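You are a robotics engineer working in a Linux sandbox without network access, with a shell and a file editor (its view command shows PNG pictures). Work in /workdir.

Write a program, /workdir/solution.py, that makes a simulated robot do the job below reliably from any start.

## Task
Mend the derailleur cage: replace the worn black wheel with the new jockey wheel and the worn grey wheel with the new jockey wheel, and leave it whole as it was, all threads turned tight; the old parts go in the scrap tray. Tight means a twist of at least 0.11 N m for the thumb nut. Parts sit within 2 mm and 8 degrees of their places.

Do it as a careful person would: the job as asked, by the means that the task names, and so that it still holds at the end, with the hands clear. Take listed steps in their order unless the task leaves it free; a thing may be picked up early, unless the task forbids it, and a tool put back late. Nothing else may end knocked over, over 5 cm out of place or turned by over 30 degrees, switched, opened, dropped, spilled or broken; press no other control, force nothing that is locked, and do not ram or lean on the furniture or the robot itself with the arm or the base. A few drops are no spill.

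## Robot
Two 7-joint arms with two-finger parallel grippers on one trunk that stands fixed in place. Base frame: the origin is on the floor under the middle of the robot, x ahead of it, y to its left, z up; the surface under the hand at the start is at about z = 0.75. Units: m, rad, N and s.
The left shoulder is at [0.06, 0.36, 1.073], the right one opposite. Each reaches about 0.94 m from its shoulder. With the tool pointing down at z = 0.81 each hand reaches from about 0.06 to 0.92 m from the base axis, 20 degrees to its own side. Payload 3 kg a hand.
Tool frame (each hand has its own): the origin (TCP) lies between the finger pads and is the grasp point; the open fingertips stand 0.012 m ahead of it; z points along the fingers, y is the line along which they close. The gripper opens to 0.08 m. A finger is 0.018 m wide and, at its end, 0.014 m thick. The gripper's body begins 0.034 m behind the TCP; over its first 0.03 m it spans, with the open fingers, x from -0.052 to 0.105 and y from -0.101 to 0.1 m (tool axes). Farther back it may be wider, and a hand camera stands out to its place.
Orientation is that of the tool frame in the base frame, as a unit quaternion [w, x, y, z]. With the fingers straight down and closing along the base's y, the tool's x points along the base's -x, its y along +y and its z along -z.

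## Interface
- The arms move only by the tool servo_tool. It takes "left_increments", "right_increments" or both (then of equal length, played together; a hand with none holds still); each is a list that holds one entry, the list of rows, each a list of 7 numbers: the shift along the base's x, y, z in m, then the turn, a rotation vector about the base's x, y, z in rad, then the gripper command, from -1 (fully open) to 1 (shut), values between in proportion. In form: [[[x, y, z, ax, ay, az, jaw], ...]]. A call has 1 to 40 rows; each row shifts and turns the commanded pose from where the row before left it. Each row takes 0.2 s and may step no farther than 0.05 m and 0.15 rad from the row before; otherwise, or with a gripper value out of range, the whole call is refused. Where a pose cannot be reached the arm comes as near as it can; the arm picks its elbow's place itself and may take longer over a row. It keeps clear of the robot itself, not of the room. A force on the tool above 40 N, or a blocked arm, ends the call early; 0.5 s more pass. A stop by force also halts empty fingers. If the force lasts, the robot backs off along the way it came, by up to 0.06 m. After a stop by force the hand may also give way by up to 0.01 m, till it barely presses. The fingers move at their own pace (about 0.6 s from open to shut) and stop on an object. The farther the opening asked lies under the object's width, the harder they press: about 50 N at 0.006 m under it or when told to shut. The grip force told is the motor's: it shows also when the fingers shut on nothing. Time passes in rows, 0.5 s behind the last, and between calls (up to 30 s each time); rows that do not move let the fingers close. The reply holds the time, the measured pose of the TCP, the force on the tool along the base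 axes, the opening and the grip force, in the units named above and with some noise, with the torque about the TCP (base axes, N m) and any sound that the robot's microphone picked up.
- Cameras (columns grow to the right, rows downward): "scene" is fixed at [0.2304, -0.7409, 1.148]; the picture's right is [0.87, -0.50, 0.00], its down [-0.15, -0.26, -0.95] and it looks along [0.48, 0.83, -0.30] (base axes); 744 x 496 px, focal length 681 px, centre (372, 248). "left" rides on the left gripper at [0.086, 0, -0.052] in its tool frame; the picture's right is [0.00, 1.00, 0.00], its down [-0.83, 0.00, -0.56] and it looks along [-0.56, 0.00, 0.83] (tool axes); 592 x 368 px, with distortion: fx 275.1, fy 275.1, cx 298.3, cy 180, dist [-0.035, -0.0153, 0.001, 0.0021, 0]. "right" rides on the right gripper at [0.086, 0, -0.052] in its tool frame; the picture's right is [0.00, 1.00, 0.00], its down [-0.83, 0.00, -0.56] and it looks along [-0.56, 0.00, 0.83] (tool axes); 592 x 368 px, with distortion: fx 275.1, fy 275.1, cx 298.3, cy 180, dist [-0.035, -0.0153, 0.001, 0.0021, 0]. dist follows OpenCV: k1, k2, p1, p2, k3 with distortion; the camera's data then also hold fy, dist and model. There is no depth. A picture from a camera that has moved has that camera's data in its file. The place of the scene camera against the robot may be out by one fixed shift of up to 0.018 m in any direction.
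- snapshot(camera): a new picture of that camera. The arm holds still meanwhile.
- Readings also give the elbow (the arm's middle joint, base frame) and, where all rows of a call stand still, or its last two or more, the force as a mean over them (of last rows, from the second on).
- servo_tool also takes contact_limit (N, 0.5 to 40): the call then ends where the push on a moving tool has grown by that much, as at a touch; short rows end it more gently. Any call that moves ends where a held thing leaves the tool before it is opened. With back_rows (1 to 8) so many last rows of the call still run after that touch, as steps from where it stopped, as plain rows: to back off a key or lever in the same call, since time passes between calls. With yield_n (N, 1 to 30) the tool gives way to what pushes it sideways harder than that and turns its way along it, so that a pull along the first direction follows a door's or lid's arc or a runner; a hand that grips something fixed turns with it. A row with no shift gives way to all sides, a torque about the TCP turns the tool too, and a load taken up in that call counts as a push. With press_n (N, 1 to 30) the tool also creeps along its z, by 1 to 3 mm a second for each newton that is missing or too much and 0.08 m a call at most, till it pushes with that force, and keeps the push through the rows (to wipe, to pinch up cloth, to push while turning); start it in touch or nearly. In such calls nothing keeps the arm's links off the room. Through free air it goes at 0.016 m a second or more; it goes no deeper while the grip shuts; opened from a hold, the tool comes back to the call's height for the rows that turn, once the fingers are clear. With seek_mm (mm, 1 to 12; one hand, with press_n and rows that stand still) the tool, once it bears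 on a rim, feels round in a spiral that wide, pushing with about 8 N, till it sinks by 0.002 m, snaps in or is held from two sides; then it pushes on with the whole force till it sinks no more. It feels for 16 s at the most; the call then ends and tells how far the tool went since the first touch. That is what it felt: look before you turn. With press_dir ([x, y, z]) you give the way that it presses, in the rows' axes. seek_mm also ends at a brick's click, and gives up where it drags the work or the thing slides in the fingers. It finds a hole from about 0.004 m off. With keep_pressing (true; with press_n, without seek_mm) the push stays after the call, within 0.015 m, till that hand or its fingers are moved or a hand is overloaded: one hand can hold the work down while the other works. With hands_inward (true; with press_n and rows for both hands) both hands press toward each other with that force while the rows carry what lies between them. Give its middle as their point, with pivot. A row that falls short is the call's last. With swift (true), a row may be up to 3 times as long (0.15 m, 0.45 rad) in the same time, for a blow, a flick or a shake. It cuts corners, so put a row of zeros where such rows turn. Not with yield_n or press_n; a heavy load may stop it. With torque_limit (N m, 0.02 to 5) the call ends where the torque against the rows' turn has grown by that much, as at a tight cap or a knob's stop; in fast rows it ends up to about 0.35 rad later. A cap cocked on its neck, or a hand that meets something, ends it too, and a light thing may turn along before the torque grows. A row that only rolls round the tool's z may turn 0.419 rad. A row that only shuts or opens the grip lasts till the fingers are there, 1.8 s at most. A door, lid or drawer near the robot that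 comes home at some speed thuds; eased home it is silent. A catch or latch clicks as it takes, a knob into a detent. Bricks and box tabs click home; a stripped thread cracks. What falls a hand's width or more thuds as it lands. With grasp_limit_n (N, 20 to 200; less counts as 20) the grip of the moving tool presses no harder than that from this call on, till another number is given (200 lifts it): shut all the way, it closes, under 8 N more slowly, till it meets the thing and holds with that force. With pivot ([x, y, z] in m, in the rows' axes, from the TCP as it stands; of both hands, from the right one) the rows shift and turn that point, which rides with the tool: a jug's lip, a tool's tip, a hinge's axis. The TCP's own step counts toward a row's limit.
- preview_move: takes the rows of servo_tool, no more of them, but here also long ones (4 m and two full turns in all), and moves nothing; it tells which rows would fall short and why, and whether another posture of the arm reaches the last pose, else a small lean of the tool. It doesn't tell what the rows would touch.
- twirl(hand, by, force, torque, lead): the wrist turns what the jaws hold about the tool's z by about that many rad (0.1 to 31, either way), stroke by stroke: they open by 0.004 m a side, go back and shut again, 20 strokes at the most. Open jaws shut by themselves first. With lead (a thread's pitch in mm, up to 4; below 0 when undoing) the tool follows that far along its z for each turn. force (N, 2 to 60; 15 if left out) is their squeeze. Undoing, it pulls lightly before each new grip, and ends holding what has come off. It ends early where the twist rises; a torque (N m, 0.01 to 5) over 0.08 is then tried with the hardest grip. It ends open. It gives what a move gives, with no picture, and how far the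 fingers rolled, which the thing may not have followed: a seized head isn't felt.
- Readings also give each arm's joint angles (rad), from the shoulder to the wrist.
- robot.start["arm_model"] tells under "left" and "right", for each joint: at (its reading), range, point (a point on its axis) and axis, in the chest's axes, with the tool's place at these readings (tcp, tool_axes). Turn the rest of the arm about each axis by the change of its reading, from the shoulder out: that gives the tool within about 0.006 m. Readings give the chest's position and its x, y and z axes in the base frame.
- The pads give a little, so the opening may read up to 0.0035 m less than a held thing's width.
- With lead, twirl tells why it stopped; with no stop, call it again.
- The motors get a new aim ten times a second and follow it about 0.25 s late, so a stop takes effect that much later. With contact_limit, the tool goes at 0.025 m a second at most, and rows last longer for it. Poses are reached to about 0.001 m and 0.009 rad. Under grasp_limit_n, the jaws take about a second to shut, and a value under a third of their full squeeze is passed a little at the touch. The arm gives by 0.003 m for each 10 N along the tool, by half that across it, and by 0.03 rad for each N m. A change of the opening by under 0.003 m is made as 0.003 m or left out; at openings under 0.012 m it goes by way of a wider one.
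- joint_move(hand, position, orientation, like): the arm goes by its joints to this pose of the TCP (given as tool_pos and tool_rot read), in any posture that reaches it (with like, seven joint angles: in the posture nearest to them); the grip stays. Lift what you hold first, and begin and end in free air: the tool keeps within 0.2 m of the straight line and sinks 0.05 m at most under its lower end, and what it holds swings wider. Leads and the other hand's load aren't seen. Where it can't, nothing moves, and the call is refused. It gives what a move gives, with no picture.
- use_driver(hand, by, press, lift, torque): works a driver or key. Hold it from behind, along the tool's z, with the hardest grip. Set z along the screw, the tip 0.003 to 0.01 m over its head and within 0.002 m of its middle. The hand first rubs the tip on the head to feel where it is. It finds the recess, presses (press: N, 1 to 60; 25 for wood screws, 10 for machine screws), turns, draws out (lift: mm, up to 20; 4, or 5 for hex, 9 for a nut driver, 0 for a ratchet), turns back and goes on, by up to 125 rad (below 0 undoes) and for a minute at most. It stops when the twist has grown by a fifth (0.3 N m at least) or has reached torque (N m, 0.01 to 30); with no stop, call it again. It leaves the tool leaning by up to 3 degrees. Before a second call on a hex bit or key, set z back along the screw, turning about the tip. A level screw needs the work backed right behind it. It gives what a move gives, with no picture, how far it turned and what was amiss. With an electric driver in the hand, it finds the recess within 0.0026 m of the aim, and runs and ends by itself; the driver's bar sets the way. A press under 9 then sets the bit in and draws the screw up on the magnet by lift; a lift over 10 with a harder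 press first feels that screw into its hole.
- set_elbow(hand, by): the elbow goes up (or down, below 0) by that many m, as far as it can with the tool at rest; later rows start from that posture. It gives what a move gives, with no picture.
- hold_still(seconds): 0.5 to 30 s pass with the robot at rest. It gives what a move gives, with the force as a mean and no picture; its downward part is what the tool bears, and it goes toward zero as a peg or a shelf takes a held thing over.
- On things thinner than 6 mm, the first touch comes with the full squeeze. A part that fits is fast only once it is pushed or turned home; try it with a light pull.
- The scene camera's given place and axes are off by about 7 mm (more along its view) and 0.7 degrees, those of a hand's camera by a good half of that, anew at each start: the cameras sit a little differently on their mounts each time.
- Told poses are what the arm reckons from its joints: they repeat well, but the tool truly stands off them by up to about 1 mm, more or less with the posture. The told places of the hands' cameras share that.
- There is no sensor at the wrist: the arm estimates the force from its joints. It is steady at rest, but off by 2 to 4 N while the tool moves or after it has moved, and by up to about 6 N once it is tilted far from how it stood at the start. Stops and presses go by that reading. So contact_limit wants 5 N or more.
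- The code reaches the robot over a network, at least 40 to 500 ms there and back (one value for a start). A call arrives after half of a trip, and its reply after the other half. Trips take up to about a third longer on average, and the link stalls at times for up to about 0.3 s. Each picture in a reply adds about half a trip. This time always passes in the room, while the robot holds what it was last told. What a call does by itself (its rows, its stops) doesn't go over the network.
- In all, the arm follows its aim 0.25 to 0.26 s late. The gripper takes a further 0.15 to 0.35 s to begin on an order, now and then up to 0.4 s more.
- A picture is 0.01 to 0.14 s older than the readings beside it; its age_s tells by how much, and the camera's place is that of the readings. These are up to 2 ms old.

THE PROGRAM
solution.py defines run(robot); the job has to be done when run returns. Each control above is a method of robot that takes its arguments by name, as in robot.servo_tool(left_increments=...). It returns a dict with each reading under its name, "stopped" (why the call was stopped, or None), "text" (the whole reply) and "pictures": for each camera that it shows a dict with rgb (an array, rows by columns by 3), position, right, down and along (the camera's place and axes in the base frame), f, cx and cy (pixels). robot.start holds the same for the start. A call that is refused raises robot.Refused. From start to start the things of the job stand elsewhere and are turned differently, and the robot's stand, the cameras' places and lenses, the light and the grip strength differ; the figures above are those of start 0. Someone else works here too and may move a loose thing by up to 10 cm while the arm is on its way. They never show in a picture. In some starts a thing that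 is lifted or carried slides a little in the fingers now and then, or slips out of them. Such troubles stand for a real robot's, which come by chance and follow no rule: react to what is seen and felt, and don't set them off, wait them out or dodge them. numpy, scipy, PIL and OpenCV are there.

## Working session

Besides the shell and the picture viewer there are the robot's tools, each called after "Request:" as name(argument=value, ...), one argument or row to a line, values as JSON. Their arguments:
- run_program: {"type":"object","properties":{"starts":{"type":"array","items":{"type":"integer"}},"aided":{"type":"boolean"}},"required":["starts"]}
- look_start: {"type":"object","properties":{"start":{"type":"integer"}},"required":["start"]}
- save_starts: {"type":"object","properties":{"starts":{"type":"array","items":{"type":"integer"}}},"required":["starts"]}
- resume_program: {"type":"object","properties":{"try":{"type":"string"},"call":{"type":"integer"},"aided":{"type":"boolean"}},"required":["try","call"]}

Start 0 reads:
time_s: 0.0
left_tool_pos: [0.4233, 0.2931, 1.0707]
left_tool_rot: [0.0, 0.001, 1.0, 0.0]
left_force: [-0.1, 0.1, 0.0]
left_wrist_torque: [-0.03, -0.02, -0.03]
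left_gripper_width: 0.0799
left_finger_force: 0.0
left_joint angles: [0.089, -0.559, 0.087, 2.615, 0.052, 1.084, 0.138]
left_elbow: [-0.038, 0.3612, 1.3851]
right_tool_pos: [0.6609, -0.1318, 1.0528]
right_tool_rot: [0.0, 0.0, 1.0, 0.0]
right_force: [0.0, 0.0, 0.0]
right_wrist_torque: [0.0, 0.0, 0.0]
right_gripper_width: 0.0799
right_finger_force: 0.1
right_joint angles: [0.288, 0.302, 0.086, 1.714, -0.03, 1.127, 0.382]
right_elbow: [0.2232, -0.3041, 1.35]
chest position: [0.0001, -0.0002, 1.0731]
chest axes: [[1.0, -0.0003, 0.0], [0.0003, 1.0, 0.0], [0.0, 0.0, 1.0]]
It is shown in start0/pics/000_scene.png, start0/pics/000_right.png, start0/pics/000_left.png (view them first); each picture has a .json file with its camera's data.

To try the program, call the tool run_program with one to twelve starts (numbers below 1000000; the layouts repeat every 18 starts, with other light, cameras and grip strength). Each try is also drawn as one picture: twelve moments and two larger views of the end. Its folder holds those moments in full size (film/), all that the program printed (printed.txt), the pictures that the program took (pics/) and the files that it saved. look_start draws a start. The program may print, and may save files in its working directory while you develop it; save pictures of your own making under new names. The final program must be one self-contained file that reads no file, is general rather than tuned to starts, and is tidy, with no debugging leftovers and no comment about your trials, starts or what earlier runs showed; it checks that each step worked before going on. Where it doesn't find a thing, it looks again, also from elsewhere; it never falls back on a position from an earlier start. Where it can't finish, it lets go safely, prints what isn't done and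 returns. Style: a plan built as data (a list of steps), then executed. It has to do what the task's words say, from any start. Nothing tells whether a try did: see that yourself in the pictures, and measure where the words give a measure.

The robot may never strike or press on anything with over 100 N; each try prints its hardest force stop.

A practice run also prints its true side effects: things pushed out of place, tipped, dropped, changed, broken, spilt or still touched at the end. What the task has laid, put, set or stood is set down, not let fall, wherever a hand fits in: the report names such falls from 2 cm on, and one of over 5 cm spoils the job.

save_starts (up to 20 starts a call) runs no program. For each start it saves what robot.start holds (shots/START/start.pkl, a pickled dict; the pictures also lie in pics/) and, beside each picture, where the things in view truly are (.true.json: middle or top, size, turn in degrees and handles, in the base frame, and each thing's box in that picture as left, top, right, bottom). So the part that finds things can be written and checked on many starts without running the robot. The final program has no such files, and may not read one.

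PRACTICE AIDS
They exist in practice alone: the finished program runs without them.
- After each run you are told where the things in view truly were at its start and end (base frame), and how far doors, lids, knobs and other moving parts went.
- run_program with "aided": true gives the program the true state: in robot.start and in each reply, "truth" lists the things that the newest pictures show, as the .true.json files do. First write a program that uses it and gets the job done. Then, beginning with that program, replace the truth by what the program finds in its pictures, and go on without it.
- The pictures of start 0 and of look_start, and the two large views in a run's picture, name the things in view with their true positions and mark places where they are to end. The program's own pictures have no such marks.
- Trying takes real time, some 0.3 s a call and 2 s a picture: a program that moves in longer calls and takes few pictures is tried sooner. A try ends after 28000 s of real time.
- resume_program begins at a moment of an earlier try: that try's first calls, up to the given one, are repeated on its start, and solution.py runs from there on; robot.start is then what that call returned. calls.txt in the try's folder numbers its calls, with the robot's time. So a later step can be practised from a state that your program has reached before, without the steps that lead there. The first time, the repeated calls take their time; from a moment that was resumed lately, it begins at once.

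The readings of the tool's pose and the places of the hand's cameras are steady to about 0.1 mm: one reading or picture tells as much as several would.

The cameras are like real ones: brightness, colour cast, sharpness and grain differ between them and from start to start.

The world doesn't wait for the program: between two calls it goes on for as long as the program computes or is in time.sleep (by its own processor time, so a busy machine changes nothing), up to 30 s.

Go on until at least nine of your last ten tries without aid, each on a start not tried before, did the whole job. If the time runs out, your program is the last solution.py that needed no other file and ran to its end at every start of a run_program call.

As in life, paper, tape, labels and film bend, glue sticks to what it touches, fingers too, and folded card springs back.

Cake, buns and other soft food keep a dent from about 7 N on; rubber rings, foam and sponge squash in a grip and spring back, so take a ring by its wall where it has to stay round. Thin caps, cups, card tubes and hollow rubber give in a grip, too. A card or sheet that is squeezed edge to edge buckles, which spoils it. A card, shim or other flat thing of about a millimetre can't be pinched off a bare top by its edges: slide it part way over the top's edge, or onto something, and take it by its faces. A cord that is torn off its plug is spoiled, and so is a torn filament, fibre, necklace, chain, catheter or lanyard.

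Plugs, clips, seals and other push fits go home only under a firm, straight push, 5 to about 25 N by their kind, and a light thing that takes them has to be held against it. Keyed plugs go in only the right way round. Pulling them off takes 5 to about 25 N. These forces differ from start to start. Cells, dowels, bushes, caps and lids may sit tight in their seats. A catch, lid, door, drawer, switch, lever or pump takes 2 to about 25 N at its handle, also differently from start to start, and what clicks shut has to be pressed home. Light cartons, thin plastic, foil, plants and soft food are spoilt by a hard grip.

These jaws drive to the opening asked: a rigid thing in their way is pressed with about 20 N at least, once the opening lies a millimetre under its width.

```bash
cd /workdir && ls -laR . | head -50 && cat start0/pics/*.json
```

```text
.:
total 16
drwxr-xr-x  4 agent agent 4096 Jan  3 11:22 .
drwxr-xr-x 22 root  root  4096 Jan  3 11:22 ..
drwxr-xr-x  2 agent agent 4096 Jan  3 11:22 pics
drwxr-xr-x  3 agent agent 4096 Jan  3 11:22 start0

./pics:
total 8
drwxr-xr-x 2 agent agent 4096 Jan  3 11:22 .
drwxr-xr-x 4 agent agent 4096 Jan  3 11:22 ..

./start0:
total 12
drwxr-xr-x 3 agent agent 4096 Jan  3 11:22 .
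drwxr-xr-x 4 agent agent 4096 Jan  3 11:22 ..
drwxr-xr-x 2 agent agent 4096 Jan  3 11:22 pics

./start0/pics:
total 1256
drwxr-xr-x 2 agent agent   4096 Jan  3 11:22 .
drwxr-xr-x 3 agent agent   4096 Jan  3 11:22 ..
-rw-r--r-- 1 agent agent    270 Jan  1  1970 000_left.json
-rw-r--r-- 1 agent agent 362166 Jan  1  1970 000_left.png
-rw-r--r-- 1 agent agent    274 Jan  1  1970 000_right.json
-rw-r--r-- 1 agent agent 319884 Jan  1  1970 000_right.png
-rw-r--r-- 1 agent agent    197 Jan  1  1970 000_scene.json
-rw-r--r-- 1 agent agent 575572 Jan  1  1970 000_scene.png
{"position": [0.3371, 0.2925, 1.1235], "right": [-0.0001, 1.0, 0.0001], "down": [0.8275, -0.0, 0.5614], "along": [0.5614, 0.0002, -0.8275], "f": 275.1, "cx": 298.3, "cy": 180.0, "fy": 275.1, "dist": [-0.035, -0.0153, 0.001, 0.0021, 0], "model": "radial", "age_s": 0.031}{"position": [0.5752, -0.1309, 1.1048], "right": [-0.0013, 1.0, -0.0006], "down": [0.8273, 0.0013, 0.5618], "along": [0.5618, 0.0002, -0.8273], "f": 275.1, "cx": 298.3, "cy": 180.0, "fy": 275.1, "dist": [-0.035, -0.0153, 0.001, 0.0021, 0], "model": "radial", "age_s": 0.022}{"position": [0.2304, -0.7409, 1.148], "right": [0.8663, -0.4995, 0.0], "down": [-0.1501, -0.2603, -0.9538], "along": [0.4764, 0.8263, -0.3005], "f": 681.4, "cx": 372.0, "cy": 248.0, "age_s": 0.02}
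```

View /workdir/start0/pics/000_scene.png

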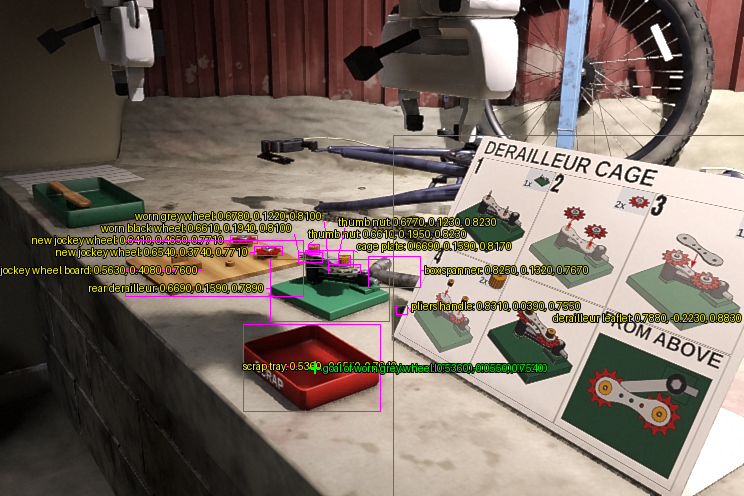

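View /workdir/start0/pics/000_right.png

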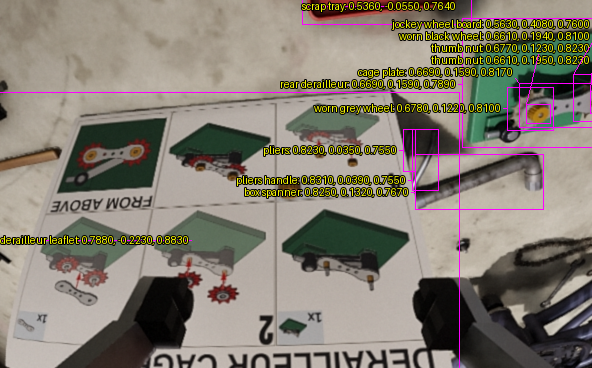

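View /workdir/start0/pics/000_left.png

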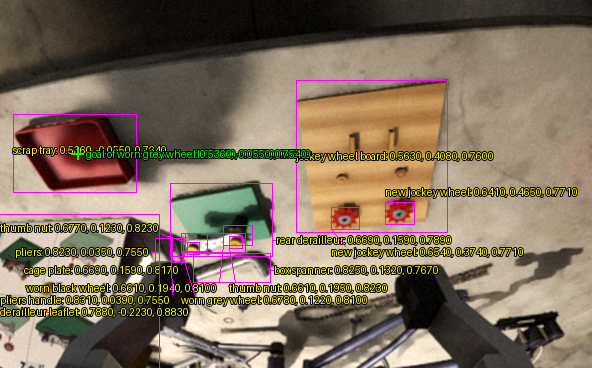

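Request:
save_starts(
  starts=[0,1,2,3,4,5,6,7,8,9,10,11,12,13,14,15,16,17],
)

```text
shots/0: start.pkl, pics/000_scene.true.json, pics/000_right.true.json, pics/000_left.true.json
shots/1: start.pkl, pics/000_scene.true.json, pics/000_right.true.json, pics/000_left.true.json
shots/2: start.pkl, pics/000_scene.true.json, pics/000_right.true.json, pics/000_left.true.json
shots/3: start.pkl, pics/000_scene.true.json, pics/000_right.true.json, pics/000_left.true.json
shots/4: start.pkl, pics/000_scene.true.json, pics/000_right.true.json, pics/000_left.true.json
shots/5: start.pkl, pics/000_scene.true.json, pics/000_right.true.json, pics/000_left.true.json
shots/6: start.pkl, pics/000_scene.true.json, pics/000_right.true.json, pics/000_left.true.json
shots/7: start.pkl, pics/000_scene.true.json, pics/000_right.true.json, pics/000_left.true.json
shots/8: start.pkl, pics/000_scene.true.json, pics/000_right.true.json, pics/000_left.true.json
shots/9: start.pkl, pics/000_scene.true.json, pics/000_right.true.json, pics/000_left.true.json
shots/10: start.pkl, pics/000_scene.true.json, pics/000_right.true.json, pics/000_left.true.json
shots/11: start.pkl, pics/000_scene.true.json, pics/000_right.true.json, pics/000_left.true.json
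shots/12: start.pkl, pics/000_scene.true.json, pics/000_right.true.json, pics/000_left.true.json
shots/13: start.pkl, pics/000_scene.true.json, pics/000_right.true.json, pics/000_left.true.json
shots/14: start.pkl, pics/000_scene.true.json, pics/000_right.true.json, pics/000_left.true.json
shots/15: start.pkl, pics/000_scene.true.json, pics/000_right.true.json, pics/000_left.true.json
shots/16: start.pkl, pics/000_scene.true.json, pics/000_right.true.json, pics/000_left.true.json
shots/17: start.pkl, pics/000_scene.true.json, pics/000_right.true.json, pics/000_left.true.json
```

```bash
cd /workdir && ls shots/0 shots/0/pics && cat shots/0/pics/000_scene.true.json && python3 -c "
import pickle
d=pickle.load(open('shots/0/start.pkl','rb'))
for k,v in d.items():
    if k!='pictures': print(k, ':', v)
for k,v in d['pictures'].items(): print(k, {a:b for a,b in v.items() if a!='rgb'})
"; nproc; free -g; python3 -V; pip list 2>/dev/null
```

```text
shots/0:
pics
start.pkl

shots/0/pics:
000_left.json
000_left.png
000_left.true.json
000_right.json
000_right.png
000_right.true.json
000_scene.json
000_scene.png
000_scene.true.json
{"time_s": 0.0, "things": [{"name": "rear derailleur", "centre": [0.669, 0.159, 0.789], "size": [0.15, 0.12, 0.078], "yaw": -77.0, "tilt": 0, "foot_top_z": [0.75, 0.827], "box": [270, 259, 389, 321]}, {"name": "new jockey wheel", "centre": [0.641, 0.465, 0.771], "size": [0.049, 0.049, 0.009], "yaw": -81.0, "tilt": 0, "foot_top_z": [0.767, 0.776], "box": [230, 235, 257, 243]}, {"name": "new jockey wheel", "centre": [0.654, 0.374, 0.771], "size": [0.049, 0.049, 0.009], "yaw": -81.0, "tilt": 0, "foot_top_z": [0.767, 0.776], "box": [254, 246, 282, 255]}, {"name": "cage plate", "centre": [0.669, 0.159, 0.817], "size": [0.101, 0.027, 0.002], "yaw": -77.0, "tilt":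 0, "foot_top_z": [0.815, 0.818], "box": [305, 250, 353, 267]}, {"name": "thumb nut", "centre": [0.661, 0.195, 0.823], "size": [0.018, 0.018, 0.01], "yaw": -77.0, "tilt": 0, "foot_top_z": [0.818, 0.828], "box": [308, 244, 319, 254]}, {"name": "thumb nut", "centre": [0.677, 0.123, 0.823], "size": [0.018, 0.018, 0.01], "yaw": -77.0, "tilt": 0, "foot_top_z": [0.818, 0.828], "box": [338, 255, 350, 265]}, {"name": "worn black wheel", "centre": [0.661, 0.194, 0.81], "size": [0.048, 0.048, 0.009], "yaw": -77.0, "tilt": 0, "foot_top_z": [0.806, 0.815], "box": [298, 252, 322, 262]}, {"name": "worn grey wheel", "centre": [0.678, 0.122, 0.81], "size": [0.048, 0.048, 0.009], "yaw": -77.0, "tilt": 0, "foot_top_z": [0.806, 0.815], "box": [328, 264, 360, 273]}, {"name": "scrap tray", "top": [0.536, -0.055, 0.754], "size": [0.142, 0.102], "yaw": -83.0}, {"name": "derailleur leaflet", "centre": [0.788, -0.223, 0.883], "size": [0.42, 0.193, 0.265], "yaw": -86.0, "tilt": 0, "foot_top_z": [0.75, 1.015], "box": [393, 135, 744, 496]}, {"name": "scrap tray", "centre": [0.536, -0.055, 0.764], "size": [0.15, 0.11, 0.028], "yaw": -83.0, "tilt": 0, "foot_top_z": [0.75, 0.778], "box": [243, 324, 380, 411]}, {"name": "jockey wheel board", "centre": [0.563, 0.408, 0.76], "size": [0.2, 0.25, 0.021], "yaw": -81.0, "tilt": 0, "foot_top_z": [0.75, 0.771], "box": [125, 240, 303, 296]}, {"name": "pliers", "centre": [0.823, 0.035, 0.755], "size": [0.03, 0.19, 0.011], "yaw": -83.0, "tilt": 0, "foot_top_z": [0.749, 0.761]}, {"name": "pliers handle", "centre": [0.831, 0.039, 0.755], "moves": "turns", "axis": [0.0, 0.0, -1.0], "pivot": [0.855, 0.038, 0.755], "now": -0.0, "shut_open": [-6.0, 32.0], "box": [396, 305, 407, 314]}, {"name": "box spanner", "centre": [0.825, 0.132, 0.767], "size": [0.209, 0.024, 0.064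], "yaw": -66.0, "tilt": 97, "foot_top_z": [0.745, 0.79], "box": [368, 256, 420, 287]}]}stopped : None
text : time_s: 0.0
left_tool_pos: [0.4233, 0.2931, 1.0707]
left_tool_rot: [0.0, 0.001, 1.0, 0.0]
left_force: [-0.1, 0.1, 0.0]
left_wrist_torque: [-0.03, -0.02, -0.03]
left_gripper_width: 0.0799
left_finger_force: 0.0
left_joint angles: [0.089, -0.559, 0.087, 2.615, 0.052, 1.084, 0.138]
left_elbow: [-0.038, 0.3612, 1.3851]
right_tool_pos: [0.6609, -0.1318, 1.0528]
right_tool_rot: [0.0, 0.0, 1.0, 0.0]
right_force: [0.0, 0.0, 0.0]
right_wrist_torque: [0.0, 0.0, 0.0]
right_gripper_width: 0.0799
right_finger_force: 0.1
right_joint angles: [0.288, 0.302, 0.086, 1.714, -0.03, 1.127, 0.382]
right_elbow: [0.2232, -0.3041, 1.35]
chest position: [0.0001, -0.0002, 1.0731]
chest axes: [[1.0, -0.0003, 0.0], [0.0003, 1.0, 0.0], [0.0, 0.0, 1.0]]
time_s : 0.0
left_tool_pos : [0.4233, 0.2931, 1.0707]
left_tool_rot : [0.0, 0.001, 1.0, 0.0]
left_force : [-0.1, 0.1, 0.0]
left_wrist_torque : [-0.03, -0.02, -0.03]
left_gripper_width : 0.0799
left_finger_force : 0.0
left_joint angles : [0.089, -0.559, 0.087, 2.615, 0.052, 1.084, 0.138]
left_elbow : [-0.038, 0.3612, 1.3851]
right_tool_pos : [0.6609, -0.1318, 1.0528]
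right_tool_rot : [0.0, 0.0, 1.0, 0.0]
right_force : [0.0, 0.0, 0.0]
right_wrist_torque : [0.0, 0.0, 0.0]
right_gripper_width : 0.0799
right_finger_force : 0.1
right_joint angles : [0.288, 0.302, 0.086, 1.714, -0.03, 1.127, 0.382]
right_elbow : [0.2232, -0.3041, 1.35]
chest position : [0.0001, -0.0002, 1.0731]
chest axes : [[1.0, -0.0003, 0.0], [0.0003, 1.0, 0.0], [0.0, 0.0, 1.0]]
arm_model : {'left': {'at': [0.08849, -0.55798, 0.08744, 2.61415, 0.05201, 1.08472, 0.13753], 'range': [[-2.86234, 2.86234], [-1.72788, 1.72788], [-2.86234, 2.86234], [0.10472, 3.03687], [-2.86234, 2.86234], [-0.57596, 3.12414], [-3.64774, 2.07694]], 'point': [[0.06, 0.36, 0.0], [0.06, 0.36, 0.0], [-0.1067, 0.3748, 0.2681], [-0.0378, 0.3614, 0.3116], [0.3359, 0.3051, 0.2049], [0.3359, 0.3051, 0.2049], [0.423, 0.293, 0.0978]], 'axis': [[0.0, 0.0, -1.0], [0.0884, 0.9961, 0.0], [0.5274, -0.0468, -0.8483], [0.1619, 0.9857, 0.0463], [-0.8755, 0.1218, 0.4676], [0.138, 0.9904, 0.0004], [0.0004, -0.0004, 1.0]], 'slides': [False, False, False, False, False, False, False], 'tcp': [0.423, 0.293, -0.0022], 'tool_axes': [[-1.0, 0.0009, 0.0004], [0.0009, 1.0, 0.0004], [-0.0004, 0.0004, -1.0]]}, 'right': {'at': [0.28711, 0.30247, 0.08587, 1.71322, -0.02897, 1.12678, 0.38135], 'range': [[-2.86234, 2.86234], [-1.72788, 1.72788], [-2.86234, 2.86234], [0.10472, 3.03687], [-2.86234, 2.86234], [-0.57596, 3.12414], [-3.64774, 2.07694]], 'point': [[0.06, -0.36, 0.0], [0.06, -0.36, 0.0], [0.1503, -0.3333, 0.3017], [0.2235, -0.3043, 0.2772], [0.5792, -0.1642, 0.1868], [0.5792, -0.1642, 0.1868], [0.6609, -0.1315, 0.0798]], 'axis': [[0.0, 0.0, 1.0], [-0.2833, 0.959, 0.0], [0.2857, 0.0844, 0.9546], [-0.3607, 0.9323, 0.0256], [0.8382, 0.3361, -0.4294], [-0.3724, 0.9281, -0.0005], [0.0004, -0.0004, -1.0]], 'slides': [False,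 False, False, False, False, False, False], 'tcp': [0.6609, -0.1316, -0.0202], 'tool_axes': [[-1.0, -0.0002, -0.0004], [-0.0002, 1.0, -0.0004], [0.0004, -0.0004, -1.0]]}}
scene {'position': array([ 0.2304, -0.7409,  1.148 ]), 'right': array([ 0.8663, -0.4995,  0.    ]), 'down': array([-0.1501, -0.2603, -0.9538]), 'along': array([ 0.4764,  0.8263, -0.3005]), 'f': 681.4, 'cx': 372.0, 'cy': 248.0, 'age_s': 0.02}
right {'position': array([ 0.5752, -0.1309,  1.1048]), 'right': array([-1.3e-03,  1.0e+00, -6.0e-04]), 'down': array([0.8273, 0.0013, 0.5618]), 'along': array([ 5.618e-01,  2.000e-04, -8.273e-01]), 'f': 275.1, 'cx': 298.3, 'cy': 180.0, 'fy': 275.1, 'dist': array([-0.035 , -0.0153,  0.001 ,  0.0021,  0.    ]), 'model': 'radial', 'age_s': 0.022}
left {'position': array([0.3371, 0.2925, 1.1235]), 'right': array([-1.e-04,  1.e+00,  1.e-04]), 'down': array([ 0.8275, -0.    ,  0.5614]), 'along': array([ 5.614e-01,  2.000e-04, -8.275e-01]), 'f': 275.1, 'cx': 298.3, 'cy': 180.0, 'fy': 275.1, 'dist': array([-0.035 , -0.0153,  0.001 ,  0.0021,  0.    ]), 'model': 'radial', 'age_s': 0.031}
2
               total        used        free      shared  buff/cache   available
Mem:               3           0           3           0           0           3
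Swap:              0           0           0
Python 3.13.15
```

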